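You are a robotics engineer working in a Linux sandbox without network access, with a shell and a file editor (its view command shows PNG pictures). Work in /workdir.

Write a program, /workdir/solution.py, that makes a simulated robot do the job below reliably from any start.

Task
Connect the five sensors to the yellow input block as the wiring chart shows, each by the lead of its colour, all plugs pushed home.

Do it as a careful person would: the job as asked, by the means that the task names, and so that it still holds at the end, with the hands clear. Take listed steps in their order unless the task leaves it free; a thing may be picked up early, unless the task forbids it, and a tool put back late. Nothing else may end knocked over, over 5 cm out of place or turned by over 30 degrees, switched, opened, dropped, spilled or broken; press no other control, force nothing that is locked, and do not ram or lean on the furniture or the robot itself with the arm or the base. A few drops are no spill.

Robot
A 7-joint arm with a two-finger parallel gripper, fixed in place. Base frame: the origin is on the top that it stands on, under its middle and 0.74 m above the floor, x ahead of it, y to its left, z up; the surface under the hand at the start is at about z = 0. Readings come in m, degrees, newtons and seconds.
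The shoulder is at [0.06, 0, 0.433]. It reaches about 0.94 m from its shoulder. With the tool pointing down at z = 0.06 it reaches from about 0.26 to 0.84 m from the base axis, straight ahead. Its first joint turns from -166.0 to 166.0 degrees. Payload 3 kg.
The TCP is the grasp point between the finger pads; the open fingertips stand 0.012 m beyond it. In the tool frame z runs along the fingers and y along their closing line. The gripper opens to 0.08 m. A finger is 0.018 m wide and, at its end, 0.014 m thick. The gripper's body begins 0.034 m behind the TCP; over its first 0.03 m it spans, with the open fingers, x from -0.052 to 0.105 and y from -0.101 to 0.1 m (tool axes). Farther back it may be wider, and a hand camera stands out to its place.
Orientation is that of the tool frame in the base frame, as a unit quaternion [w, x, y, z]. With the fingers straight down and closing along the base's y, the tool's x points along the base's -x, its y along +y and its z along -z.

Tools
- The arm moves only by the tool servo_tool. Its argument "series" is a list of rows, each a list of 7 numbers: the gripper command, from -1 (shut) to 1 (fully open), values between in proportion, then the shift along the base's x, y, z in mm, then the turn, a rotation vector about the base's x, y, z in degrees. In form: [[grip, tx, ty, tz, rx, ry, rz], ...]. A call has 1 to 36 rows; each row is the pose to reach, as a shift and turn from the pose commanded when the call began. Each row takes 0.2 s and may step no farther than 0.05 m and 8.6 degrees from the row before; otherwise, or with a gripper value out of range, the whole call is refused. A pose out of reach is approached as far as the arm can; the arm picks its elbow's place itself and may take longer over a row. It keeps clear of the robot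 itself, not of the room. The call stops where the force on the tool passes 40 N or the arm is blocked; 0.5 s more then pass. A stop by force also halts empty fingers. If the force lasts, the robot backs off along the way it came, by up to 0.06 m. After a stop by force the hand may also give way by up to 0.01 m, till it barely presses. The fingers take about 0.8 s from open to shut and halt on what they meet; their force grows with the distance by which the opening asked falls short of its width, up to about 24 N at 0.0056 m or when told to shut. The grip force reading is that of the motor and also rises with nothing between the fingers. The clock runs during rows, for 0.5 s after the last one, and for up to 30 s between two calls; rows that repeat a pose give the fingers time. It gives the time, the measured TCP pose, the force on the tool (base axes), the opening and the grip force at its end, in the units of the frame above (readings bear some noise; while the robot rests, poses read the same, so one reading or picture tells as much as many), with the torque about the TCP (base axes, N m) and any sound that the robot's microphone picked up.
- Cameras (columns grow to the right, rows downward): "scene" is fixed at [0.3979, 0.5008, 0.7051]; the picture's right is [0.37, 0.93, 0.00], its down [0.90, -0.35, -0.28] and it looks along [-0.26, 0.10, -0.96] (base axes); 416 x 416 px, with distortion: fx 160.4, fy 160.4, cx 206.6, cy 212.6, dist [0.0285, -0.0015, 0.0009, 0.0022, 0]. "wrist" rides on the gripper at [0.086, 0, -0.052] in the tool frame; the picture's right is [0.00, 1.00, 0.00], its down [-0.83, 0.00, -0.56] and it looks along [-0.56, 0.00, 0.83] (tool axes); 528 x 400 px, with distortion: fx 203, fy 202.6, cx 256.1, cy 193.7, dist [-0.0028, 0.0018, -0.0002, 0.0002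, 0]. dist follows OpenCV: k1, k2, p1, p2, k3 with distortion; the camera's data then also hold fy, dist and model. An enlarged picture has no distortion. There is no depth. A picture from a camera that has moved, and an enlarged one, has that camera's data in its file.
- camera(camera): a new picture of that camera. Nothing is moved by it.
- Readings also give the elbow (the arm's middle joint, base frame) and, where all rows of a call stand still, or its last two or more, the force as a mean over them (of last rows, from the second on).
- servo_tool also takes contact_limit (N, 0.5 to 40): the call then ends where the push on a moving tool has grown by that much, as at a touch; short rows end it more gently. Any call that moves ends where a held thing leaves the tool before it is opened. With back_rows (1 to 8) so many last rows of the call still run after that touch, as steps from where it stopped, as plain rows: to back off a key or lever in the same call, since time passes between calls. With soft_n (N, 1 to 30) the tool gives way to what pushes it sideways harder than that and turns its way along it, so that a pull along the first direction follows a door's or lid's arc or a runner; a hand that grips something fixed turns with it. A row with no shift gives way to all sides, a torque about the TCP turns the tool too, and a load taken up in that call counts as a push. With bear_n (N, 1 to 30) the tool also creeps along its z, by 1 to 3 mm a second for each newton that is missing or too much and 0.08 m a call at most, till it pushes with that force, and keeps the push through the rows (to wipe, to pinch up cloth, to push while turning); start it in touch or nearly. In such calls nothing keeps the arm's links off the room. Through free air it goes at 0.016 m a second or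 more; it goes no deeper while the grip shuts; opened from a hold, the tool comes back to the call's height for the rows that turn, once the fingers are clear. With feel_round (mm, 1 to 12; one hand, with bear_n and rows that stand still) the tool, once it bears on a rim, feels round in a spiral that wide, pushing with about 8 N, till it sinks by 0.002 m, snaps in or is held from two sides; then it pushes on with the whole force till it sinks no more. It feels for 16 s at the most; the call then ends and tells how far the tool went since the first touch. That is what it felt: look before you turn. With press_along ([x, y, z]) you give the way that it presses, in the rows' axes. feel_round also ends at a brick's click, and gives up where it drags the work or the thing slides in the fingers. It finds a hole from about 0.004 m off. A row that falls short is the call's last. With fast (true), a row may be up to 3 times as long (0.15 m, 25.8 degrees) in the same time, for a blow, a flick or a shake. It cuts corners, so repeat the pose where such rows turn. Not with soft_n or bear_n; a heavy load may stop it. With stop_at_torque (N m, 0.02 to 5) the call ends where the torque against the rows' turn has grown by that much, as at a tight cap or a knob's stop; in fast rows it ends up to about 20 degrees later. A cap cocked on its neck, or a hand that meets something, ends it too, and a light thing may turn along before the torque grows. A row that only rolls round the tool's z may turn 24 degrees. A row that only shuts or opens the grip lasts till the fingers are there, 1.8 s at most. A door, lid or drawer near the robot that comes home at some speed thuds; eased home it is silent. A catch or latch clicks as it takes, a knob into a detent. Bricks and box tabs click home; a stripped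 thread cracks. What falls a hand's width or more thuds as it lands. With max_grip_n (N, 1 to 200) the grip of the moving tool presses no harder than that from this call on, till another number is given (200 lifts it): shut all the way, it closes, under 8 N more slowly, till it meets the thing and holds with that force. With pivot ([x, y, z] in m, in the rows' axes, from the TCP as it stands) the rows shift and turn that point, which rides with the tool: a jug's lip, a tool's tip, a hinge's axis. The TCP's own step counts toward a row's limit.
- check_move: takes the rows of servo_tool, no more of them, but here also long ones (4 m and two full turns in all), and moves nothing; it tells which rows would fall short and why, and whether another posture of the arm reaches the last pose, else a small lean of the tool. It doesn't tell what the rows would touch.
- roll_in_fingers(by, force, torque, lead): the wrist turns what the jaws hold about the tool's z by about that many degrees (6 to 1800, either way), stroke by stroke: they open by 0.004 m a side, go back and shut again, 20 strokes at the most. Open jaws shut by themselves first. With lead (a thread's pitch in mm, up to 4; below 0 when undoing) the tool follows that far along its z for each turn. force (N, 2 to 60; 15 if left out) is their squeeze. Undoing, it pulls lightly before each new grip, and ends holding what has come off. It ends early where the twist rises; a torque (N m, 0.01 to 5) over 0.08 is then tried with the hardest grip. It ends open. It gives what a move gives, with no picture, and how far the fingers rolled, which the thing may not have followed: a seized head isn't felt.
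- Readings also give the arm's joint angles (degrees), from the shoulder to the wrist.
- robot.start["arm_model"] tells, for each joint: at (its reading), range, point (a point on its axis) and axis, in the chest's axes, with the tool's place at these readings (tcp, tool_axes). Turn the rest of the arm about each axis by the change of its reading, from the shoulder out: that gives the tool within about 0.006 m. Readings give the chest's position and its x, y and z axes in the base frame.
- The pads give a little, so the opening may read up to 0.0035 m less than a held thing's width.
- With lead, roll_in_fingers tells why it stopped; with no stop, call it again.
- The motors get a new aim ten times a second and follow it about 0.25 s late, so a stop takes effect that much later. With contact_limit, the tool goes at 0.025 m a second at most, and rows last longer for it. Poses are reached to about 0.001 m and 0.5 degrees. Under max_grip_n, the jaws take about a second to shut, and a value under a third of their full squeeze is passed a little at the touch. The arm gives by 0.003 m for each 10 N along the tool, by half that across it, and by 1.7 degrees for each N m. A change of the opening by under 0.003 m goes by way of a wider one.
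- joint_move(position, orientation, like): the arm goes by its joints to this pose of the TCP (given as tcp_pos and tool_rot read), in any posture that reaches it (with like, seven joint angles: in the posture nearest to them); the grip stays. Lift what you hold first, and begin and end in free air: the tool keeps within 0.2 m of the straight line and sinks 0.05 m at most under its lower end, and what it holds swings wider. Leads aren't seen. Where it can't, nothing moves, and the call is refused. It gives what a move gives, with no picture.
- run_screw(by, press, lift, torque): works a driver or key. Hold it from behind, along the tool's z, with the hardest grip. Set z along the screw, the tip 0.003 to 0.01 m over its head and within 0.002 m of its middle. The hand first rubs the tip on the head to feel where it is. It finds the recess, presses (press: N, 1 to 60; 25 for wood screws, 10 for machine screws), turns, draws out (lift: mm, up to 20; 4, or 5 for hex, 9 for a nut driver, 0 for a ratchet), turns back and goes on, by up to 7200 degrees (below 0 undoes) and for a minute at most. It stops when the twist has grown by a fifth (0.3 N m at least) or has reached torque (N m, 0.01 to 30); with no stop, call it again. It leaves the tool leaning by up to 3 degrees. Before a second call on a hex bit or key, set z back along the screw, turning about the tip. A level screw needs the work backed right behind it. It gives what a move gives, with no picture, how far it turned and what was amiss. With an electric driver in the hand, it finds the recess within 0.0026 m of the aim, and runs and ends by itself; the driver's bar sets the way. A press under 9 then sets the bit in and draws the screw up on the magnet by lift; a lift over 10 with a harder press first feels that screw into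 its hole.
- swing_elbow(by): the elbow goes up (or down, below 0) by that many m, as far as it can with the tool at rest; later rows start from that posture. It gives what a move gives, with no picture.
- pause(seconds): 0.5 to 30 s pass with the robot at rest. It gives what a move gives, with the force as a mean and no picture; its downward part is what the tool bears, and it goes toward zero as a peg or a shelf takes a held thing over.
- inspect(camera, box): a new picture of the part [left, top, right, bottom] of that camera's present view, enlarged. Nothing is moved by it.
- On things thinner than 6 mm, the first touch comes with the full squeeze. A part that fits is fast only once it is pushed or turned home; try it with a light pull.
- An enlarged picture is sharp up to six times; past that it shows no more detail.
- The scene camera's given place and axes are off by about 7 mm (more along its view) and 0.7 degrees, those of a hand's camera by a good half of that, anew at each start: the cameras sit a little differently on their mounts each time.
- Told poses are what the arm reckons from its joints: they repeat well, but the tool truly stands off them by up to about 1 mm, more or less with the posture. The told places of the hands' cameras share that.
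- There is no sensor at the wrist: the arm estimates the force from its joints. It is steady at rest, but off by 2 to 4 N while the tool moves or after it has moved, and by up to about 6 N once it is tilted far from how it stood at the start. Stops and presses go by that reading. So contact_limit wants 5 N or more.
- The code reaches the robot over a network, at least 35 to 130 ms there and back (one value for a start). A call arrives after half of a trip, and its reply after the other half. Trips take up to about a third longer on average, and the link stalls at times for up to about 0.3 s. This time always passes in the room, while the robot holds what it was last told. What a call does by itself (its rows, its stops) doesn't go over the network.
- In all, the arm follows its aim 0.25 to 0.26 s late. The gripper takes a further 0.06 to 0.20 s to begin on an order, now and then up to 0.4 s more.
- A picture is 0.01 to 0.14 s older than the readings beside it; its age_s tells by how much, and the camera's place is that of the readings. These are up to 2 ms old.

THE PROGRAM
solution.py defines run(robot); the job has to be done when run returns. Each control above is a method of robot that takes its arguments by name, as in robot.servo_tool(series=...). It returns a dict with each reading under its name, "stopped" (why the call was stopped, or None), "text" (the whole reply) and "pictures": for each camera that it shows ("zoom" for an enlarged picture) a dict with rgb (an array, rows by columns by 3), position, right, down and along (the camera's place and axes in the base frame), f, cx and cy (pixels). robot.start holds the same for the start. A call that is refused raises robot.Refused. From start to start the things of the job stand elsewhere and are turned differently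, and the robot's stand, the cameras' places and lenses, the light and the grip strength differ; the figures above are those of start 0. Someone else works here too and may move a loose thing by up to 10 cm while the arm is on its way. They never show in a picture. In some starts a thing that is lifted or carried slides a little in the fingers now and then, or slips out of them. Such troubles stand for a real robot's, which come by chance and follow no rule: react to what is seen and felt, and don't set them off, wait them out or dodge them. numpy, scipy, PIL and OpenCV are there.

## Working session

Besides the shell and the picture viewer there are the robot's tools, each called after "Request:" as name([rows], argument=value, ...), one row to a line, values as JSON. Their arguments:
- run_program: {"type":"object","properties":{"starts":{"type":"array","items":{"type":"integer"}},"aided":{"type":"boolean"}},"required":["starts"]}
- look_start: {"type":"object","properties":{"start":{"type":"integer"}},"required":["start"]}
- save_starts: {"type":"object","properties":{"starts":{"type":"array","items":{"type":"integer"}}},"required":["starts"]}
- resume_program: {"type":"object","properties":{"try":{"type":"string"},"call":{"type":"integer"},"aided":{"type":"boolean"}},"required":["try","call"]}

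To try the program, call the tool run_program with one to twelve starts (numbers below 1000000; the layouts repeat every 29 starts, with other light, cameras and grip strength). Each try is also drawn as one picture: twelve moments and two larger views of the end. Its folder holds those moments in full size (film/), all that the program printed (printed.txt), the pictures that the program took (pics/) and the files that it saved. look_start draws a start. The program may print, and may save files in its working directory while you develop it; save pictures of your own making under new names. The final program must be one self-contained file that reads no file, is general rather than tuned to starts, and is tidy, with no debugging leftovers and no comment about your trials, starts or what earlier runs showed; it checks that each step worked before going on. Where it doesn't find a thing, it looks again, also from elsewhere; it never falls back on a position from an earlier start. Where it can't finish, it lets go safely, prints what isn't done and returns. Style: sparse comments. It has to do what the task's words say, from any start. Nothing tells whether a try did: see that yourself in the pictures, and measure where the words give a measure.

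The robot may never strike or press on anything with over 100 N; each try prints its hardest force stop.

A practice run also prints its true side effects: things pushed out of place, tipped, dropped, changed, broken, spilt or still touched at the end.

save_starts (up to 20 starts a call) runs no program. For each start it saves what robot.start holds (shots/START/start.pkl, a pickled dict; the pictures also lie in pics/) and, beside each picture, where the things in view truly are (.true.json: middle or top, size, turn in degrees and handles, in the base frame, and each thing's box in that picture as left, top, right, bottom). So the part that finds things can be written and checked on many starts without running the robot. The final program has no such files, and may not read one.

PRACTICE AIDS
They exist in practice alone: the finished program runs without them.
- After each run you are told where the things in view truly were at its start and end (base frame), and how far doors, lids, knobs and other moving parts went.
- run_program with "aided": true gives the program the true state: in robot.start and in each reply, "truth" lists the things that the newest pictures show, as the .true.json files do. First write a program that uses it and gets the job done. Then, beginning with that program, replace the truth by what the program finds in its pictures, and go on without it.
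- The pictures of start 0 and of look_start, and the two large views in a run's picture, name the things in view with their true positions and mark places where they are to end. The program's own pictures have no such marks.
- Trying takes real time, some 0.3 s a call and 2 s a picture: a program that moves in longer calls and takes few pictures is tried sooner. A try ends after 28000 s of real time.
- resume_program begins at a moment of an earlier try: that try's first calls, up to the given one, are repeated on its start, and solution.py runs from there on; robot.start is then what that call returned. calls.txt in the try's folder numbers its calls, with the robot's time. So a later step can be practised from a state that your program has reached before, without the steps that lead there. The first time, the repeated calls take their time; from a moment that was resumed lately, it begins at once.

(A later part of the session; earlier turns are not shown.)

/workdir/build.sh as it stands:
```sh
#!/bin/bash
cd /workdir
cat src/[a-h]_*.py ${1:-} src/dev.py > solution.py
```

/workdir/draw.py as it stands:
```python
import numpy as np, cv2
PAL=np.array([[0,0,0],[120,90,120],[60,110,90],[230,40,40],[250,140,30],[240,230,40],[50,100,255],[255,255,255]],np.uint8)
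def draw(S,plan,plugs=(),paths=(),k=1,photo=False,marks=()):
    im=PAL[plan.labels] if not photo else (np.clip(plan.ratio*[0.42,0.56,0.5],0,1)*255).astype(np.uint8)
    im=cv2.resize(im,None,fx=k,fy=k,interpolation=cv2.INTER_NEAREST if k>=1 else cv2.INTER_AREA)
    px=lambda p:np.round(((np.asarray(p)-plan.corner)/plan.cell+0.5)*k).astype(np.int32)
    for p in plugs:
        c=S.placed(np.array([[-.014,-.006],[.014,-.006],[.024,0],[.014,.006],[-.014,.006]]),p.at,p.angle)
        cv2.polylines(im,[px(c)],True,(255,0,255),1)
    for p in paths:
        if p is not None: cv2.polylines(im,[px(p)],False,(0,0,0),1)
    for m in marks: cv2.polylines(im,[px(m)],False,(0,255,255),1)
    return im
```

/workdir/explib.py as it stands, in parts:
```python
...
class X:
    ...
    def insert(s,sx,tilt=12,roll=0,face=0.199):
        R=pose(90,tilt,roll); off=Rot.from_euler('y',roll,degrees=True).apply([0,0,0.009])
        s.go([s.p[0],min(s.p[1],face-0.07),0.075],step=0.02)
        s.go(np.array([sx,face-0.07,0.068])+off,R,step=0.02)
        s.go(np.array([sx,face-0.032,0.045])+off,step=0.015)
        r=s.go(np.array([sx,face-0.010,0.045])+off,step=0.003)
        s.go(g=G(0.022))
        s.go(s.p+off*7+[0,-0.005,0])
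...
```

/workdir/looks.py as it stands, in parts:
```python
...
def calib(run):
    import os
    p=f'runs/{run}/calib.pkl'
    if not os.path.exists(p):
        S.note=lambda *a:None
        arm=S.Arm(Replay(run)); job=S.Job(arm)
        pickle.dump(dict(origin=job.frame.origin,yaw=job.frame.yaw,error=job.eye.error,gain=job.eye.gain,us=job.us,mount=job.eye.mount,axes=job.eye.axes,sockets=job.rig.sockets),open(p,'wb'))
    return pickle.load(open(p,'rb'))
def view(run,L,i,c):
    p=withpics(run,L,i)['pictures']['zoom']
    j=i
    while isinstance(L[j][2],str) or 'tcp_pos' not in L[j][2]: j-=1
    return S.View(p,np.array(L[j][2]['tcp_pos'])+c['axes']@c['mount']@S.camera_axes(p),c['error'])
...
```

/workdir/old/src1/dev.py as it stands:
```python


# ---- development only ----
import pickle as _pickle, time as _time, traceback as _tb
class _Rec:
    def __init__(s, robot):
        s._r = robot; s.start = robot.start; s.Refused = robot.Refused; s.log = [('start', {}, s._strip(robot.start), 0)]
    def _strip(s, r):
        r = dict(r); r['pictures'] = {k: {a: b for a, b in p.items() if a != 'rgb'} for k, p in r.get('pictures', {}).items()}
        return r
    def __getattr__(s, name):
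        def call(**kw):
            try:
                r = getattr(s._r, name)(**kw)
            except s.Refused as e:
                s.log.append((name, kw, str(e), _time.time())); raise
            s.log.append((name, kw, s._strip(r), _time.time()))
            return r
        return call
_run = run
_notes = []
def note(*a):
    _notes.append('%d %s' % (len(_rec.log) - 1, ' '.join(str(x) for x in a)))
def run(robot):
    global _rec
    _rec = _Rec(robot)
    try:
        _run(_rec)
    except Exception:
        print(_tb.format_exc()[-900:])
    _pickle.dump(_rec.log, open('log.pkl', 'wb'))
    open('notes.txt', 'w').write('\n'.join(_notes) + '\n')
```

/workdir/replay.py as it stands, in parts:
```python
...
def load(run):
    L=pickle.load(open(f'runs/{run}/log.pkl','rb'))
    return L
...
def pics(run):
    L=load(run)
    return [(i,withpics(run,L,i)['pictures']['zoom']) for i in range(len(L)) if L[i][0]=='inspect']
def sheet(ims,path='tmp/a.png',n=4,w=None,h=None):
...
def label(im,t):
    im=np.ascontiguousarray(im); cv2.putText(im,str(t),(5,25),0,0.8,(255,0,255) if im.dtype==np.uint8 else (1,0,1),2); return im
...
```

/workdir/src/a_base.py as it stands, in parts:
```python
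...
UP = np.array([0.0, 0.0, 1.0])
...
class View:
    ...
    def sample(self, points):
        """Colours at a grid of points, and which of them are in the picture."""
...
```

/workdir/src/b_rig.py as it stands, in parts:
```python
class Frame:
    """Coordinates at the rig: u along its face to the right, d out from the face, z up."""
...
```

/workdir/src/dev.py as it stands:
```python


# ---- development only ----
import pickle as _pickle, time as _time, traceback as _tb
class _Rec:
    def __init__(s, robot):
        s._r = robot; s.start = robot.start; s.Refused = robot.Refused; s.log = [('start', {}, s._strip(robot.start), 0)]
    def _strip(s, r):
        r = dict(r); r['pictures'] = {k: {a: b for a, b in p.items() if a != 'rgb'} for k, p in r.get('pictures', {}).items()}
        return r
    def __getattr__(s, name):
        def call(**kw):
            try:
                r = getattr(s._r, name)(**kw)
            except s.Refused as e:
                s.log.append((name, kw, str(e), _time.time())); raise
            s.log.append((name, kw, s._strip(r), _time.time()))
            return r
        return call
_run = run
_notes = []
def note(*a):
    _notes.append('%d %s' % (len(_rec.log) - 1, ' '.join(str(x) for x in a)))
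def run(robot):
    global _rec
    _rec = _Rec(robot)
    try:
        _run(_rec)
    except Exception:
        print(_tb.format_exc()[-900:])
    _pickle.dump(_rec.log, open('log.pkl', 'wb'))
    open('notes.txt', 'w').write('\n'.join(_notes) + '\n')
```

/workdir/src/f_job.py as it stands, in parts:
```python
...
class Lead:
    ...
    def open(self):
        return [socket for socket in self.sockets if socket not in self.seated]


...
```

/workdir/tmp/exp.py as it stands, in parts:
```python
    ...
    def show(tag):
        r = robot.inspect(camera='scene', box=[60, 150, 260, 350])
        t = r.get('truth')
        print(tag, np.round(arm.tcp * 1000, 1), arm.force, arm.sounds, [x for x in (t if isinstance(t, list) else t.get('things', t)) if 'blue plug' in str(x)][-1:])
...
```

View /workdir/tmp/a.png

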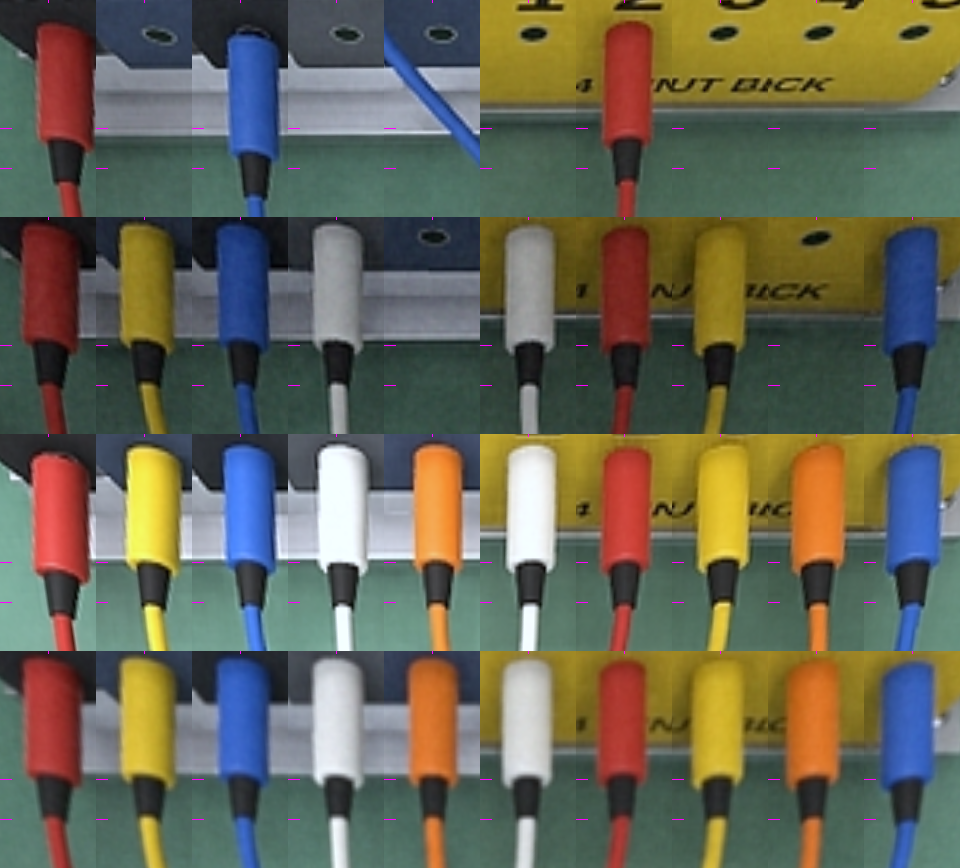

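```bash
cd /workdir && cat runs/017_*/notes.txt | grep -c " pushed "; cat runs/017_*/notes.txt | grep -E " felt | bore \[\]" ; cat runs/017_*/notes.txt | grep " bore " | sed -E 's/.*\] \[ *[-0-9.]+ +([-0-9.]+) .*\] \[.*/\1/' | sort -n | tr '\n' ' '; python3 - <<'EOF'
from replay import *
ims=[]
for run in ('017_start21','017_start2'):
    P=dict(pics(run))
    for l in open(f'runs/{run}/notes.txt'):
        if ' pushed ' in l: ims.append(label(P[int(l.split()[0])-1]['rgb'][::-1,::-1],l.split()[0]))
sheet(ims[:12],n=4,w=300,h=228)
L=load('017_start5')
print()
for i,e in enumerate(L):
    if e[0]=='joint_move': print(round(e[2]['time']-[x for x in L[:i] if 'time' in x[2]][-1][2]['time'],1),end=' ')
EOF
```

```text
42
-8.2 -6.9 -6.6 -6.4 -5.5 -5.1 -4.3 -4.3 -3. -2.8 -2.7 -2.6 -2.3 -2.3 -2. -2. -2. -1.9 -1.9 -1.7 -1.7 -1.1 -0.7 -0.6 -0.5 -0.5 -0.3 -0.3 -0.2 0. 0.3 0.5 0.5 0.7 0.7 0.9 0.9 0.9 1.1 1.8 1.8 2.4 
5.5 4.3 4.6 4.7 5.4 4.6 4.4 4.5 4.0 5.0 
```

View /workdir/tmp/a.png

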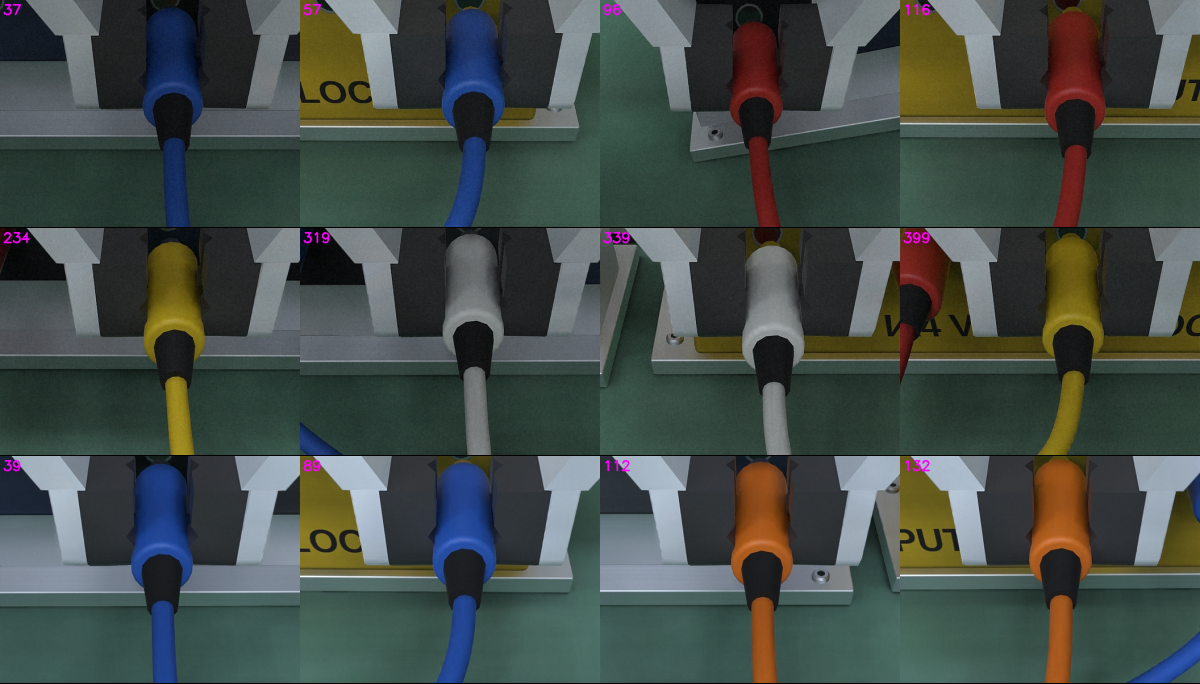

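```bash
cd /workdir && cat >> src/e_grasp.py <<'EOF'
def pose_in_hand(view, middle, ahead):
    """How much higher than thought a held plug is and how far its pin points up; None if it does not show."""
    left = np.cross(UP, ahead)
    heights = np.arange(-0.03, 0.03, 0.0001)
    line = view.sample(middle + heights[:, None, None] * UP + np.linspace(-0.001, 0.001, 5)[:, None] * left)[0].mean(1)
    line = ndimage.gaussian_filter1d(line, 1.5, axis=0)
    body = np.median(line[np.abs(heights - 0.008) < 0.003], axis=0)
    tint = np.linalg.norm(line / (line.sum(1, keepdims=True) + 0.02) - body / (body.sum() + 0.02), axis=1)
    level = np.log(line.max(1) / body.max() + 0.02)
    own = np.exp(-(tint / 0.05) ** 2 - (level / 0.7) ** 2)
    dark = np.clip(-level / 1.0, 0, 1)
    rises, pitches = np.meshgrid(np.arange(-0.007, 0.007, 0.0002), np.radians(np.arange(-18, 18.1, 0.5)))
    back, above = (middle - view.position) @ ahead, (view.position - middle) @ UP
    score = 0
    # The body's front edge, the boot's two ends: their places on the plug, and what changes there.
    for along, up, signal in ((0.0132, 0.006, -own), (-0.014, 0.004, -dark), (-0.024, 0.0025, dark)):
        x = along * np.cos(pitches) - up * np.sin(pitches)
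        z = along * np.sin(pitches) + up * np.cos(pitches) + rises
        shown = above + (z - above) * back / (back + x)
        edge = ndimage.correlate1d(signal, np.sign(np.arange(-10, 11)) / 10)
        score = score + np.interp(shown, heights, edge)
    best = np.unravel_index(score.argmax(), score.shape)
    return (rises[best], np.degrees(pitches[best]), score[best])


EOF
./build.sh; cat > tmp/inhand.py <<'EOF'
import sys; sys.path.insert(0,'.')
from looks import *
for run in sys.argv[1:]:
    L=load(run); c=calib(run); f=S.Frame(c['origin'],c['yaw']); out=[]
    for l in open(f'runs/{run}/notes.txt'):
        if ' carry to ' in l: k=int(l.split()[3])
        if ' pick ' in l: col=l.split()[2][0]
        if ' pushed ' in l:
            v=view(run,L,int(l.split()[0])-1,c)
            r=S.pose_in_hand(v,c['sockets'][k]+f.axes[1]*0.032,-f.axes[1])
            out.append('%s%d %.1f/%.0f/%.1f'%(col,k,r[0]*1000,r[1],r[2]))
        if ' bore ' in l: out[-1]+='(%s)'%l.split('[')[2].split()[1]
    print(run[4:],' '.join(out))
EOF
python3 tmp/inhand.py 017_start21 017_start2 017_start5 017_start16 017_start18
```

```text
start21 b2 0.4/0/1.8(-4.3) b9 0.6/-2/2.0(-6.9) r0 2.8/4/1.5(-0.6) r6 -0.8/2/1.7(-6.6) y1 -2.2/2/1.9(-8.2) w3 -1.0/2/1.9(-5.5) w5 -0.2/2/2.0(-6.4) y7 1.2/0/2.3(-5.1)
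start2 b2 -0.2/2/2.3(-0.7) b9 -1.0/-0/2.1(-2.) o4 -0.2/1/2.1(-0.5) o8 -0.8/2/2.2(-1.9) y1 -0.6/6/2.6(-2.8) r6 2.0/4/1.8(0.9) r0 -2.2/0/1.6(-2.)
start5 b2 -1.4/2/1.9(-1.9) b9 -0.4/0/2.4(-1.7) o4 -1.0/2/2.1(0.3) o8 0.2/0/2.3(-2.) r6 -0.8/3/1.9(0.7) r0 -4.2/8/1.5(-2.3) w3 0.2/1/2.2(0.7) w5 -0.6/2/2.2(-1.7)
start16 b2 2.0/4/1.7(-0.2) b9 3.2/-7/1.7(0.5) y1 2.2/3/1.8(0.9) y7 1.0/4/1.8(1.1) r0 -0.2/-0/1.5(0.9) r6 -0.0/-0/2.2(-0.5) w3 1.8/2/1.9(0.) w5 1.4/4/1.9(-1.1)
start18 b2 -0.0/0/2.0(-0.3) b9 -0.8/-2/2.0(-2.6) r0 0.4/2/2.1(-0.3) r6 -0.4/3/2.1(-2.7) w3 1.2/0/2.3(0.5) w5 -1.8/2/2.2(-4.3) o4 1.8/-3/2.4(1.8) o8 -2.0/2/2.4(-3.)
```

```bash
cd /workdir && ls && wc -l src/*.py && cat build.sh && cat src/a_base.py
```

```text
build.sh
calls.py
chartmove.py
draw.py
explib.py
looks.py
nt.sh
old
pics
replay.py
runs
sheet.py
shots
solution.py
src
start0
tmp
top.py
tri.py
  237 src/a_base.py
  193 src/b_rig.py
  116 src/c_chart.py
  226 src/d_leads.py
   32 src/dev.py
  132 src/e_grasp.py
  407 src/f_job.py
    9 src/z_collect.py
 1352 total
#!/bin/bash
cd /workdir
cat src/[a-h]_*.py ${1:-} src/dev.py > solution.py
"""Wire five sensors to an input block as the chart behind them shows."""
import itertools
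from dataclasses import dataclass, field

import cv2
import numpy as np
from scipy import ndimage
from scipy.optimize import least_squares, linear_sum_assignment, minimize
from scipy.spatial.transform import Rotation

UP = np.array([0.0, 0.0, 1.0])
SHOULDER = np.array([0.06, 0.0])

# Sizes of the parts, in m.
BLOCK = (0.182, 0.050, 0.075)
SOCKET_Z = 0.045
SENSOR_PITCH, INPUT_PITCH = 0.045, 0.035
BODY_LENGTH, BODY_RADIUS = 0.028, 0.006
PIN_LENGTH, BOOT_LENGTH = 0.010, 0.010
CABLE_LENGTH, CABLE_RADIUS = 0.375, 0.002
RIG_SPAN = (-0.255, 0.215)
STEP = 0.005

COLOURS = ('red', 'orange', 'yellow', 'blue', 'white')
HUES = {'red': (-18, 13.5), 'orange': (13.5, 39), 'yellow': (39, 70), 'blue': (203, 245)}


class Stuck(Exception):
    """The job cannot go on."""


def heading(yaw):
    return np.array([np.cos(np.radians(yaw)), np.sin(np.radians(yaw)), 0.0])


def bearing(vector):
    return float(np.degrees(np.arctan2(vector[1], vector[0])))


def wrap(angle):
    return (angle + 180.0) % 360.0 - 180.0


def attitude(yaw, tilt=0.0, roll=0.0):
    """Fingers down, the camera facing along yaw; tilt leans the hand back, roll to its right."""
    return Rotation.from_euler('ZXY', [yaw, roll, -tilt], degrees=True) * Rotation.from_quat([0, 1, 0, 0])


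def told_rotation(reply):
    w, x, y, z = reply['tool_rot']
    return Rotation.from_quat([x, y, z, w])


class Arm:
    """Moves the tool to places given as a position and (yaw, tilt, roll)."""

    def __init__(self, robot):
        self.robot = robot
        self.grip = 1.0
        self.angles = np.zeros(3)
        self.sounds = []
        self._read(robot.start)
        self._adopt()

    def _read(self, reply):
        self.reply = reply
        self.tcp = np.array(reply['tcp_pos'], float)
        self.rotation = told_rotation(reply)
        self.opening = reply['opening']
        self.force = np.array(reply['contact_force'], float)
        if reply.get('heard'):
            self.sounds.append(str(reply['heard']))

    def _adopt(self):
        """Take the measured pose as the commanded one."""
        yaw, roll, tilt = (self.rotation * Rotation.from_quat([0, 1, 0, 0]).inv()).as_euler('ZXY', degrees=True)
        self.aim = self.tcp.copy()
        self.angles = np.array([self.branch(yaw, self.tcp), -tilt, roll])

    @staticmethod
    def branch(yaw, position):
        """The equal yaw that lies in the wrist's range at this position."""
        middle = bearing(position[:2] - SHOULDER) + 45.0
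        return middle + wrap(yaw - middle)

    def _poses(self, places, step, turn=8.0):
        here, angles, poses = self.aim, self.angles, []
        for position, wanted in places:
            position = np.array(position, float)
            target = angles if wanted is None else np.array([self.branch(wanted[0], position), *wanted[1:]], float)
            count = int(max(1, np.ceil(np.linalg.norm(position - here) / step),
                            np.ceil(np.linalg.norm(target - angles) / turn)))
            poses += [(here + (position - here) * k / count, angles + (target - angles) * k / count)
                      for k in range(1, count + 1)]
            here, angles = position, target
        return poses

    def _rows(self, poses):
        back = attitude(*self.angles).inv()
        return [[self.grip, *map(float, (p - self.aim) * 1000),
                 *map(float, (attitude(*a) * back).as_rotvec(degrees=True))] for p, a in poses]

    def follow(self, places, step=0.045, opening=None, hold=0, pressing=False, **options):
        """Go through the places; tells whether the last was reached without a stop."""
        if opening is not None:
            self.grip = float(np.clip(opening / 0.04 - 1, -1, 1))
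        poses = self._poses(places, step)
        poses += poses[-1:] * hold
        while poses:
            count = 1
            while count < min(36, len(poses)) and np.linalg.norm(poses[count][1] - self.angles) < 160:
                count += 1
            part, poses = poses[:count], poses[count:]
            self._read(self.robot.servo_tool(series=self._rows(part), **options))
            self.aim, self.angles = part[-1]
            off = np.linalg.norm(self.tcp - self.aim)
            askew = np.degrees((self.rotation * attitude(*self.angles).inv()).magnitude())
            short = 'out of reach' in self.reply['text'] or (not pressing and (off > 0.006 or askew > 4))
            if self.reply['stopped'] or short or 'bear_n' in options:
                self._adopt()
                return not (self.reply['stopped'] or short)
        return True

    def move(self, position, angles=None, **options):
        return self.follow([(position, angles)], **options)

    def shift(self, offset, **options):
        return self.move(self.aim + offset, **options)

    def set_opening(self, opening):
        self.move(self.aim, opening=opening, pressing=True)

    def reaches(self, places):
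        poses = self._poses(places, step=0.5, turn=60.0)
        return 'fall short' not in self.robot.check_move(series=self._rows(poses))['text']

    def repose(self, position, angles):
        """Go to a place by the joints, into a posture with the elbow up and the wrist unwound."""
        azimuth = bearing(np.array(position[:2]) - SHOULDER)
        like = [azimuth, 10, 0, 140, 0, 30, azimuth - self.branch(angles[0], np.array(position))]
        x, y, z, w = attitude(*angles).as_quat()
        try:
            self._read(self.robot.joint_move(position=[float(c) for c in position],
                                             orientation=[float(c) for c in (w, x, y, z)],
                                             like=[float(c) for c in like]))
        except self.robot.Refused:
            return False
        self._adopt()
        return not self.reply['stopped']


def camera_axes(picture):
    return np.array([picture[name] for name in ('right', 'down', 'along')], float)


class View:
    """A picture without distortion, and the camera's pose corrected by the mount's error."""

    def __init__(self, picture, position, mount_error):
        self.rgb = np.ascontiguousarray(picture['rgb'])
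        self.told = position, camera_axes(picture)
        self.f, self.centre = picture['f'], np.array([picture['cx'], picture['cy']])
        self.correct(mount_error)

    def correct(self, error):
        position, axes = self.told
        self.position = position + error[:3] @ axes
        self.axes = Rotation.from_rotvec(error[3:]).as_matrix() @ axes

    def project(self, points):
        local = (np.asarray(points) - self.position) @ self.axes.T
        return self.centre + self.f * local[..., :2] / np.maximum(local[..., 2:], 1e-3)

    def rays(self, pixels):
        flat = (np.asarray(pixels, float) - self.centre) / self.f
        return np.concatenate([flat, np.ones_like(flat[..., :1])], -1) @ self.axes

    def on_plane(self, pixels, normal, point):
        rays = self.rays(pixels)
        return self.position + rays * (((point - self.position) @ normal) / (rays @ normal))[..., None]

    def sample(self, points):
        """Colours at a grid of points, and which of them are in the picture."""
        pixels = self.project(points).astype(np.float32)
        height, width = self.rgb.shape[:2]
        seen = (pixels >= 0).all(-1) & (pixels[..., 0] <= width - 1) & (pixels[..., 1] <= height - 1)
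        pixels = np.clip(pixels, -2, 4000)
        colours = cv2.remap(self.rgb, pixels[..., 0], pixels[..., 1], cv2.INTER_LINEAR, borderMode=cv2.BORDER_REPLICATE)
        return colours.astype(np.float32) / 255, seen


class Eye:
    """The wrist camera."""

    def __init__(self, arm):
        self.arm = arm
        picture = arm.robot.start['pictures']['wrist']
        self.size = np.array(picture['rgb'].shape[1::-1])
        self.f, self.centre = picture['f'], np.array([picture['cx'], picture['cy']])
        self.mount = arm.rotation.inv().apply(np.array(picture['position']) - arm.tcp)
        self.axes = arm.rotation.inv().apply(camera_axes(picture))
        self.error = np.zeros(6)
        self.gain = np.ones(3, np.float32)

    def tool_place(self, camera, angles):
        """Where the TCP must be for the camera to be at this point."""
        return np.array(camera) - attitude(*angles).apply(self.mount), angles

    def look(self, points=None):
        """A picture enlarged to hold these points, or the whole view."""
        low, high = np.zeros(2), self.size.astype(float)
        if points is not None:
            local = (self.arm.rotation.inv().apply(np.reshape(points, (-1, 3)) - self.arm.tcp) - self.mount) @ self.axes.T
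            pixels = np.clip(self.centre + self.f * local[:, :2] / np.maximum(local[:, 2:], 1e-3), low, high)
            half = self.size * max((np.ptp(pixels, axis=0) / self.size).max(), 1 / 6) / 2
            middle = np.clip((pixels.min(0) + pixels.max(0)) / 2, half, self.size - half)
            low, high = middle - half, middle + half
        box = [int(round(c)) for c in (*low, *high)]
        picture = self.arm.robot.inspect(camera='wrist', box=box)['pictures']['zoom']
        return View(picture, self.arm.tcp + self.axes @ self.mount @ camera_axes(picture), self.error)


def to_hsv(rgb):
    hsv = cv2.cvtColor(np.clip(rgb, 0, None).astype(np.float32), cv2.COLOR_RGB2HSV)
    return np.where(hsv[..., 0] > 320, hsv[..., 0] - 360, hsv[..., 0]), hsv[..., 1], hsv[..., 2]


def has_hue(rgb, colour, saturation=0.42):
    hue, sat, value = to_hsv(rgb)
    return (hue >= HUES[colour][0]) & (hue < HUES[colour][1]) & (sat > saturation) & (value > 0.2)


def is_green(rgb):
    hue, sat, value = to_hsv(rgb)
    return (hue > 105) & (hue < 190) & (sat > 0.12) & (value > 0.12)
```

```bash
cd /workdir && cat src/d_leads.py
```

```text
UNSEEN, OTHER, BENCH, FIRST_COLOUR = range(4)


def classify(rgb, seen):
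    """Label each pixel of a white-balanced picture, judging light and dark by the bench nearby."""
    green = (is_green(rgb) & seen).astype(np.float32)
    if green.sum() < 200:
        return np.where(seen, OTHER, UNSEEN), rgb
    usual = np.median(rgb[green > 0], axis=0)
    green *= np.abs(np.log(rgb[..., 1] / usual[1] + 1e-3)) < 0.6
    size = rgb.shape[1::-1]
    small = cv2.resize(np.dstack([rgb * green[..., None], green]), (size[0] // 4, size[1] // 4), interpolation=cv2.INTER_AREA)
    small = cv2.resize(cv2.GaussianBlur(small, (0, 0), 5), size)
    bench = (small[..., :3] + 0.02 * usual) / (small[..., 3:] + 0.02)
    ratio = rgb / bench
    level = ratio.mean(-1)
    labels = np.full(seen.shape, OTHER)
    labels[(np.ptp(ratio, axis=-1) < 0.02 + 0.14 * level) & (level > 0.36) & (level < 1.22)] = BENCH
    for colour in HUES:
        labels[has_hue(rgb, colour, 0.38) & (ratio.max(-1) > 1.0)] = FIRST_COLOUR + COLOURS.index(colour)
    labels[(to_hsv(rgb)[1] < 0.14) & (ratio[..., 0] > 1.45) & (level > 1.27)] = FIRST_COLOUR + COLOURS.index('white')
    return np.where(seen, labels, UNSEEN), ratio


@dataclass
class Plug:
    colour: str
    at: np.ndarray  # (u, d) of the body's middle
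    angle: float  # where the pin points: 0 is at the rig, 90 to the left
    score: float = 0.0
    path: np.ndarray = None  # the cable, from the boot on

    @property
    def ahead(self):
        return pointing(self.angle)

    @property
    def tail(self):
        return self.at - self.ahead * (BODY_LENGTH / 2 + BOOT_LENGTH)


def pointing(angle):
    return -np.stack([np.sin(np.radians(angle)), np.cos(np.radians(angle))], -1)


def angle_of(direction):
    return np.degrees(np.arctan2(-direction[..., 0], -direction[..., 1]))


def patch(along, across, step=0.001):
    """Points that fill a rectangle, as (along, across)."""
    axes = [np.linspace(*span, max(2, int(round((span[1] - span[0]) / step)) + 1)) for span in (along, across)]
    return np.stack(np.meshgrid(*axes), -1).reshape(-1, 2)


def both_sides(points):
    return np.vstack([points, points * [1, -1]])


def placed(points, at, angle):
    """A pattern of (along, across) points laid down at each given place and angle."""
    ahead, left = pointing(angle)[..., None, :], pointing(np.asarray(angle) + 90)[..., None, :]
    return np.asarray(at)[..., None, :] + points[:, :1] * ahead + points[:, 1:] * left


class Plan:
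    """The bench seen from one camera position, flattened into (u, d) at the height of a lying plug."""

    def __init__(self, views, frame, gain, us, ds, cell=0.001):
        self.frame, self.cell, self.corner = frame, cell, np.array([us[0], ds[0]])
        self.camera = frame.local(views[0].position)
        u, d = np.meshgrid(np.arange(*us, cell), np.arange(*ds, cell))
        self.labels = np.full(u.shape, UNSEEN)
        self.ratio = np.zeros(u.shape + (3,), np.float32)
        depth = np.zeros(u.shape)
        for view in views:
            rgb, seen = view.sample(frame.point(u, d, BODY_RADIUS))
            labels, ratio = classify(cv2.GaussianBlur(rgb * gain, (0, 0), 0.5), seen)
            inside = ndimage.distance_transform_cdt(np.pad(seen, 1))[1:-1, 1:-1]
            better = inside > depth
            self.labels[better], self.ratio[better], depth[better] = labels[better], ratio[better], inside[better]
        self.raw = self.labels.copy()
        self.labels[self.shadow(RIG_SPAN, (-0.06, 0.009), (0, 0.006)) | self.shadow(RIG_SPAN, (-0.2, 0.002), (0, 0.078))] = OTHER
        share = (self.labels == BENCH).sum(1) / np.maximum((self.labels != UNSEEN).sum(1), 1)
        self.edge = d[np.flatnonzero(np.append(True, share[1:] > 0.15))[-1], 0]
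        leads = ndimage.binary_dilation(self.labels >= FIRST_COLOUR)
        things = ndimage.binary_opening((self.labels != BENCH) & (d < self.edge - 0.003), np.ones((2, 2)))
        self.taken = leads | things | (self.labels == UNSEEN)
        self.room = self.distances(self.taken)

    def distances(self, mask):
        return (ndimage.distance_transform_edt(~mask) * self.cell).astype(np.float32)

    def stroke(self, points, width):
        """The part of the plan that a line of this width covers."""
        line = np.round((np.asarray(points) - self.corner) / self.cell).astype(np.int32)
        return cv2.polylines(np.zeros(self.labels.shape, np.uint8), [line], False, 1, int(width / self.cell)) > 0

    def overhead(self, colours):
        """What the cables of these colours may hang over, whatever their height."""
        shown = np.argwhere(np.isin(self.labels, [FIRST_COLOUR + COLOURS.index(colour) for colour in colours]))
        mask = np.zeros(self.labels.shape, bool)
        for z in (0.006, 0.016, 0.026, 0.036):
            cells = np.round((self.actual(shown[:, ::-1] * self.cell + self.corner, z) - self.corner) / self.cell).astype(int)
            mask[cells[:, 1], cells[:, 0]] = True
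        return ndimage.binary_closing(mask, iterations=2)

    def apparent(self, points):
        """Where (u, d, z) points show in the plan."""
        points = np.asarray(points, float)
        return self.camera[:2] + (points[..., :2] - self.camera[:2]) * ((self.camera[2] - BODY_RADIUS) / (self.camera[2] - points[..., 2:]))

    def actual(self, at, z):
        """Where something at height z is that shows here."""
        return self.camera[:2] + (at - self.camera[:2]) * (self.camera[2] - z) / (self.camera[2] - BODY_RADIUS)

    def shadow(self, us, ds, zs):
        """The part of the plan that a box covers."""
        zs = np.minimum(zs, self.camera[2] - 0.01)
        corners = (self.apparent(list(itertools.product(us, ds, zs))) - self.corner) / self.cell
        mask = np.zeros(self.labels.shape, np.uint8)
        return cv2.fillConvexPoly(mask, cv2.convexHull(np.round(corners).astype(np.int32)), 1) > 0

    def at(self, image, points, outside=0.0):
        index = np.moveaxis((np.asarray(points) - self.corner) / self.cell, -1, 0)[::-1]
        return ndimage.map_coordinates(image, index, output=np.float32, order=1, cval=outside)

    def mask(self, colour):
        return self.labels == FIRST_COLOUR + COLOURS.index(colour)

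    def others(self, colour):
        """The other leads, without the false tints at this one's rim."""
        others = (self.labels >= FIRST_COLOUR) & ~self.mask(colour)
        return ndimage.binary_opening(others, np.ones((int(round(0.002 / self.cell)),) * 2))

    def seated(self, u, colour):
        """Whether a plug of this colour stands in the socket at u."""
        own = self.smooth(self.raw == FIRST_COLOUR + COLOURS.index(colour))
        dark = self.smooth((self.ratio.max(-1) < 0.68) & (self.raw != BENCH))

        def share(image, ds):
            return self.at(image, self.apparent([(u, d, SOCKET_Z + 0.002) for d in ds])).mean()

        return any(share(own, np.arange(0.008, 0.025, 0.002) + gap) > 0.6
                   and share(dark, np.arange(0.031, 0.0355, 0.001) + gap) > 0.5 for gap in (-0.002, 0, 0.002, 0.004))

    def smooth(self, mask, sigma=0.0007):
        return cv2.GaussianBlur(mask.astype(np.float32), (0, 0), sigma / self.cell)

    def plugs(self, colour, count, hidden=None):
        """The best matches for a lying plug: a coloured body with a dark boot at one end."""
        own = self.mask(colour) if hidden is None else self.mask(colour) & ~hidden
        others = ndimage.binary_dilation(self.others(colour), iterations=int(0.0015 / self.cell)) & ~own
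        body, dark = self.smooth(own + 0.55 * others), self.smooth((self.ratio.max(-1) < 0.68) + 0.4 * others)
        solid = self.smooth(own)
        terms = [(body, patch((-0.013, 0.013), (-0.005, 0.005), 0.002), 0.7),
                 (solid, patch((-0.013, 0.013), (-0.005, 0.005), 0.002), 0.3),
                 (dark, patch((-0.021, -0.016), (-0.001, 0.001), 0.002), 0.5),
                 (solid, both_sides(patch((-0.012, 0.012), (0.0075, 0.0085), 0.003)), -0.35),
                 (solid, patch((0.0165, 0.018), (-0.005, 0.005), 0.002), -0.25),
                 (solid, patch((-0.019, -0.016), (-0.004, 0.004), 0.002), -0.25),
                 (body, patch((-0.031, -0.026), (-0.0005, 0.0005), 0.002), 0.2)]

        def score(at, angle):
            return sum(weight * self.at(image, placed(points, at, angle)).mean(-1) for image, points, weight in terms)

        thick = ndimage.distance_transform_edt(ndimage.binary_closing(own, iterations=2)) * self.cell > 0.0038
        stride = int(round(0.002 / self.cell))
        seeds = np.argwhere(thick[::stride, ::stride])[:1500, ::-1] * stride * self.cell + self.corner
        found = []
        if len(seeds):
            angles = np.arange(-180.0, 180.0, 12.0)
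            scores = np.stack([score(seeds, np.full(len(seeds), angle)) for angle in angles], 1)
            while len(found) < count and scores.max() > 0.95:
                seed, turn = np.unravel_index(scores.argmax(), scores.shape)
                first = np.array([*seeds[seed] * 1000, angles[turn] / 4])
                fit = minimize(lambda x: -score(x[:2] / 1000, x[2] * 4), first, method='Nelder-Mead',
                               options={'initial_simplex': np.vstack([first, first + 1.5 * np.eye(3)]), 'xatol': 0.05})
                plug = Plug(colour, fit.x[:2] / 1000, wrap(fit.x[2] * 4), -fit.fun)
                offsets = seeds - plug.at
                scores[(np.abs(offsets @ plug.ahead) < 0.022) & (np.abs(offsets @ pointing(plug.angle + 90)) < 0.008)] = 0
                scores[seed] = 0
                if plug.score > 1.15:
                    found.append(plug)
        return found

    def trace(self, colour, start, angle, goal=None):
        """Follow a cable from a point and direction, under whatever crosses it, in steps of STEP."""
        own = self.mask(colour)
        cover = ndimage.binary_dilation(self.others(colour), iterations=2) | (self.labels == UNSEEN)
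        reward = 2.4 * np.minimum(self.smooth(own, 0.0013), 0.85) - 1.0
        reward = np.where(cover & ~own, np.maximum(reward, -0.1), reward)
        turns = np.array([-24, -14, -7, -2.5, 0, 2.5, 7, 14, 24.0])
        paths, angles, totals = np.array([[start]]), np.array([angle], float), np.zeros(1)
        best, best_total = paths[0], 0.0
        for step in range(int(1.2 * CABLE_LENGTH / STEP)):
            new_angles = (angles[:, None] + turns).ravel()
            parents = np.repeat(np.arange(len(angles)), len(turns))
            ends = paths[parents, -1] + STEP * pointing(new_angles)
            gained = (self.at(reward, ends, -0.3) + self.at(reward, (ends + paths[parents, -1]) / 2, -0.3)) / 2
            new_totals = totals[parents] + gained - np.tile((turns / 26) ** 2, len(angles))
            order = np.argsort(-new_totals)
            cells = np.round(np.column_stack([ends / 0.002, new_angles / 12])[order]).astype(int)
            keep = order[np.sort(np.unique(cells, axis=0, return_index=True)[1])[:120]]
            paths = np.concatenate([paths[parents[keep]], ends[keep, None]], 1)
            angles, totals = new_angles[keep], new_totals[keep]
            final = totals.copy()
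            if goal is not None and step * STEP > 0.75 * CABLE_LENGTH:
                final += 15 * (np.linalg.norm(paths[:, -1] - goal, axis=1) < 0.005)
            if final.max() > best_total:
                best, best_total = paths[final.argmax()], final.max()
        return best

    def trace_anywhere(self, colour):
        """Follow a cable both ways from its part that is farthest from the rig."""
        own = ndimage.binary_opening(self.mask(colour), np.ones((2, 2)))
        parts, count = ndimage.label(own)
        sizes = ndimage.sum(own, parts, range(1, count + 1))
        if not count or sizes.max() < 60:
            return None
        points = np.argwhere(parts == sizes.argmax() + 1)[:, ::-1] * self.cell + self.corner
        near = points[np.linalg.norm(points - points[points[:, 1].argmax()], axis=1) < 0.008]
        angle = angle_of(np.linalg.svd(near - near.mean(0), full_matrices=False)[2][0])
        return np.vstack([self.trace(colour, near.mean(0), angle)[:0:-1], self.trace(colour, near.mean(0), angle + 180)])
```

```bash
cd /workdir && cat src/e_grasp.py && cat src/dev.py
```

```text
FINGER_WIDTH, FINGER_THICKNESS, FINGER_TIP = 0.018, 0.014, 0.012
HAND = np.vstack([np.insert(patch((-0.052, 0.052), (-0.101, 0.101), 0.013), 2, -0.034, axis=1),
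                  np.insert(patch((0.06, 0.107), (-0.025, 0.025), 0.013), 2, -0.034, axis=1)])


@dataclass
class Grasp:
    at: np.ndarray  # (u, d) between the pads
    angle: float
    opening: float
    merit: float
    tilt: float = 0.0
    shift: float = 0.0  # on a plug: how far ahead of the body's middle
    index: int = 0  # on a cable: which point of its path
    gap: float = 0.001  # of the fingertips over the bench

    def tcp(self):
        """(u, d, z) of the TCP with the fingertips just above the bench."""
        tilt = np.radians(self.tilt)
        z = self.gap + FINGER_TIP * np.cos(tilt) + FINGER_WIDTH / 2 * np.sin(tilt)
        return np.array([*(self.at - pointing(self.angle) * (z - BODY_RADIUS) * np.tan(tilt)), z])


def hand_is_clear(tcp, angle, tilt, plugged):
    """Whether the hand's body stays off the rig, the plugs in it (at these u) and what stands behind."""
    ahead, left, up = attitude(0, tilt).apply(HAND).T
    u, d = placed(np.column_stack([ahead, left]), tcp[:2], angle).T
    z = tcp[2] + up
    hits = (d < -0.17) | ((d < -0.07) & (np.abs(u) < 0.25))
    hits |= (u > RIG_SPAN[0] - 0.002) & (u < RIG_SPAN[1] + 0.002) & (d < 0.005) & (z < BLOCK[2] + 0.006)
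    for socket in plugged:
        hits |= (np.abs(u - socket) < 0.016) & (d < 0.044) & (z < SOCKET_Z + BODY_RADIUS + 0.004)
    return not hits.any()


def finger_room(plan, at, angle, opening):
    """The least distance from either finger's footprint to anything on the bench."""
    footprints = both_sides(patch((-FINGER_WIDTH / 2, FINGER_WIDTH / 2), (opening / 2, opening / 2 + FINGER_THICKNESS), 0.0015))
    return plan.at(plan.room, placed(footprints, at, angle)).min(-1)


def is_covered(plan, plug):
    """Whether a cable lies across the plug, where it would be caught between the fingers."""
    outline = placed(np.vstack([patch((-0.028, 0.012), (-0.0075, 0.0075)),
                                both_sides(patch((0.013, 0.02), (0.0055, 0.0075)))]), plug.at, plug.angle)
    beside = placed(both_sides(patch((-0.022, 0.016), (0.0095, 0.0105))), plug.at, plug.angle)
    own = plan.at(plan.smooth(plan.mask(plug.colour)), beside).reshape(2, -1) > 0.5
    return (plan.at(plan.others(plug.colour), outline) > 0.5).sum() > 6 or own.sum(1).min() > 2


def plug_grasps(plan, plug, plugged):
    """Ways to take a plug by its body, best first."""
    if is_covered(plan, plug):
        return []
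    grasps = []
    for shift, turn in itertools.product((-0.003, 0.001, -0.007), (0, 10, -10, 20, -20)):
        angle, middle = plug.angle + turn, plug.at + plug.ahead * shift
        options = []
        for opening in (0.028, 0.024, 0.021, 0.018):
            ats = middle + np.array([0, 0.001, -0.001, 0.002, -0.002])[:, None] * pointing(angle + 90)
            rooms = np.minimum(finger_room(plan, ats, np.full(5, angle), opening), 0.004) - np.arange(5) * 5e-5
            options.append((rooms.max() - opening / 200, opening, ats[rooms.argmax()], rooms.max()))
        _, opening, at, room = max(options, key=lambda option: option[:2])
        if room < 0.0009:
            continue
        for tilt in (0, 15):
            merit = room * 1000 - abs(shift + 0.003) * 200 - abs(turn) / 10 - tilt / 15
            grasp = Grasp(at, angle, opening, merit, tilt, shift, gap=0.001 if tilt else 0.002)
            if hand_is_clear(grasp.tcp(), angle, tilt, plugged):
                grasps.append(grasp)
                break
    return sorted(grasps, key=lambda grasp: -grasp.merit)


def cable_grasps(plan, colour, path, plugged):
    """Ways to take a cable alone, at any point of its path and from either side."""
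    others, own = plan.others(colour), plan.mask(colour)
    grasps = []
    for index in range(2, len(path) - 2):
        at, angle = path[index - 1:index + 2].mean(0), angle_of(path[index - 2] - path[index + 2])
        if at[1] > plan.edge + 0.008:
            continue
        room, opening = max((min(finger_room(plan, at, angle, w), 0.003) - w / 100, w) for w in (0.016, 0.013, 0.0105))
        between = placed(patch((-0.012, 0.012), (-opening / 2, opening / 2)), at, angle)
        area = plan.at(own, between).sum()
        if room < 0.0008 or plan.at(others, between).sum() > 3 or not 55 < area < 160:
            continue
        for side in (angle, angle + 180):
            grasp = Grasp(at, wrap(side), opening, room * 1000 - abs(wrap(side)) / 180, index=index)
            if hand_is_clear(grasp.tcp(), side, 0, plugged):
                grasps.append(grasp)
    return grasps


def trailed(start, held, to):
    """Where a thing on a link to the point held ends up when that is drawn to each of these places."""
    length, at = np.linalg.norm(start - held), np.tile(start, (len(to), 1))
    for share in np.linspace(0.1, 1, 10):
        point = held + (to - held) * share
        at = point + (at - point) * length / (np.linalg.norm(at - point, axis=1, keepdims=True) + 1e-9)
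    return at


def crossings(flags):
    return ndimage.label(flags)[1]


def pose_in_hand(view, middle, ahead):
    """How much higher than thought a held plug is and how far its pin points up; None if it does not show."""
    left = np.cross(UP, ahead)
    heights = np.arange(-0.03, 0.03, 0.0001)
    line = view.sample(middle + heights[:, None, None] * UP + np.linspace(-0.001, 0.001, 5)[:, None] * left)[0].mean(1)
    line = ndimage.gaussian_filter1d(line, 1.5, axis=0)
    body = np.median(line[np.abs(heights - 0.008) < 0.003], axis=0)
    tint = np.linalg.norm(line / (line.sum(1, keepdims=True) + 0.02) - body / (body.sum() + 0.02), axis=1)
    level = np.log(line.max(1) / body.max() + 0.02)
    own = np.exp(-(tint / 0.05) ** 2 - (level / 0.7) ** 2)
    dark = np.clip(-level / 1.0, 0, 1)
    rises, pitches = np.meshgrid(np.arange(-0.007, 0.007, 0.0002), np.radians(np.arange(-18, 18.1, 0.5)))
    back, above = (middle - view.position) @ ahead, (view.position - middle) @ UP
    score = 0
    # The body's front edge, the boot's two ends: their places on the plug, and what changes there.
    for along, up, signal in ((0.0132, 0.006, -own), (-0.014, 0.004, -dark), (-0.024, 0.0025, dark)):
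        x = along * np.cos(pitches) - up * np.sin(pitches)
        z = along * np.sin(pitches) + up * np.cos(pitches) + rises
        shown = above + (z - above) * back / (back + x)
        edge = ndimage.correlate1d(signal, np.sign(np.arange(-10, 11)) / 10)
        score = score + np.interp(shown, heights, edge)
    best = np.unravel_index(score.argmax(), score.shape)
    return (rises[best], np.degrees(pitches[best]), score[best])




# ---- development only ----
import pickle as _pickle, time as _time, traceback as _tb
class _Rec:
    def __init__(s, robot):
        s._r = robot; s.start = robot.start; s.Refused = robot.Refused; s.log = [('start', {}, s._strip(robot.start), 0)]
    def _strip(s, r):
        r = dict(r); r['pictures'] = {k: {a: b for a, b in p.items() if a != 'rgb'} for k, p in r.get('pictures', {}).items()}
        return r
    def __getattr__(s, name):
        def call(**kw):
            try:
                r = getattr(s._r, name)(**kw)
            except s.Refused as e:
                s.log.append((name, kw, str(e), _time.time())); raise
            s.log.append((name, kw, s._strip(r), _time.time()))
            return r
        return call
_run = run
_notes = []
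def note(*a):
    _notes.append('%d %s' % (len(_rec.log) - 1, ' '.join(str(x) for x in a)))
def run(robot):
    global _rec
    _rec = _Rec(robot)
    try:
        _run(_rec)
    except Exception:
        print(_tb.format_exc()[-900:])
    _pickle.dump(_rec.log, open('log.pkl', 'wb'))
    open('notes.txt', 'w').write('\n'.join(_notes) + '\n')
```

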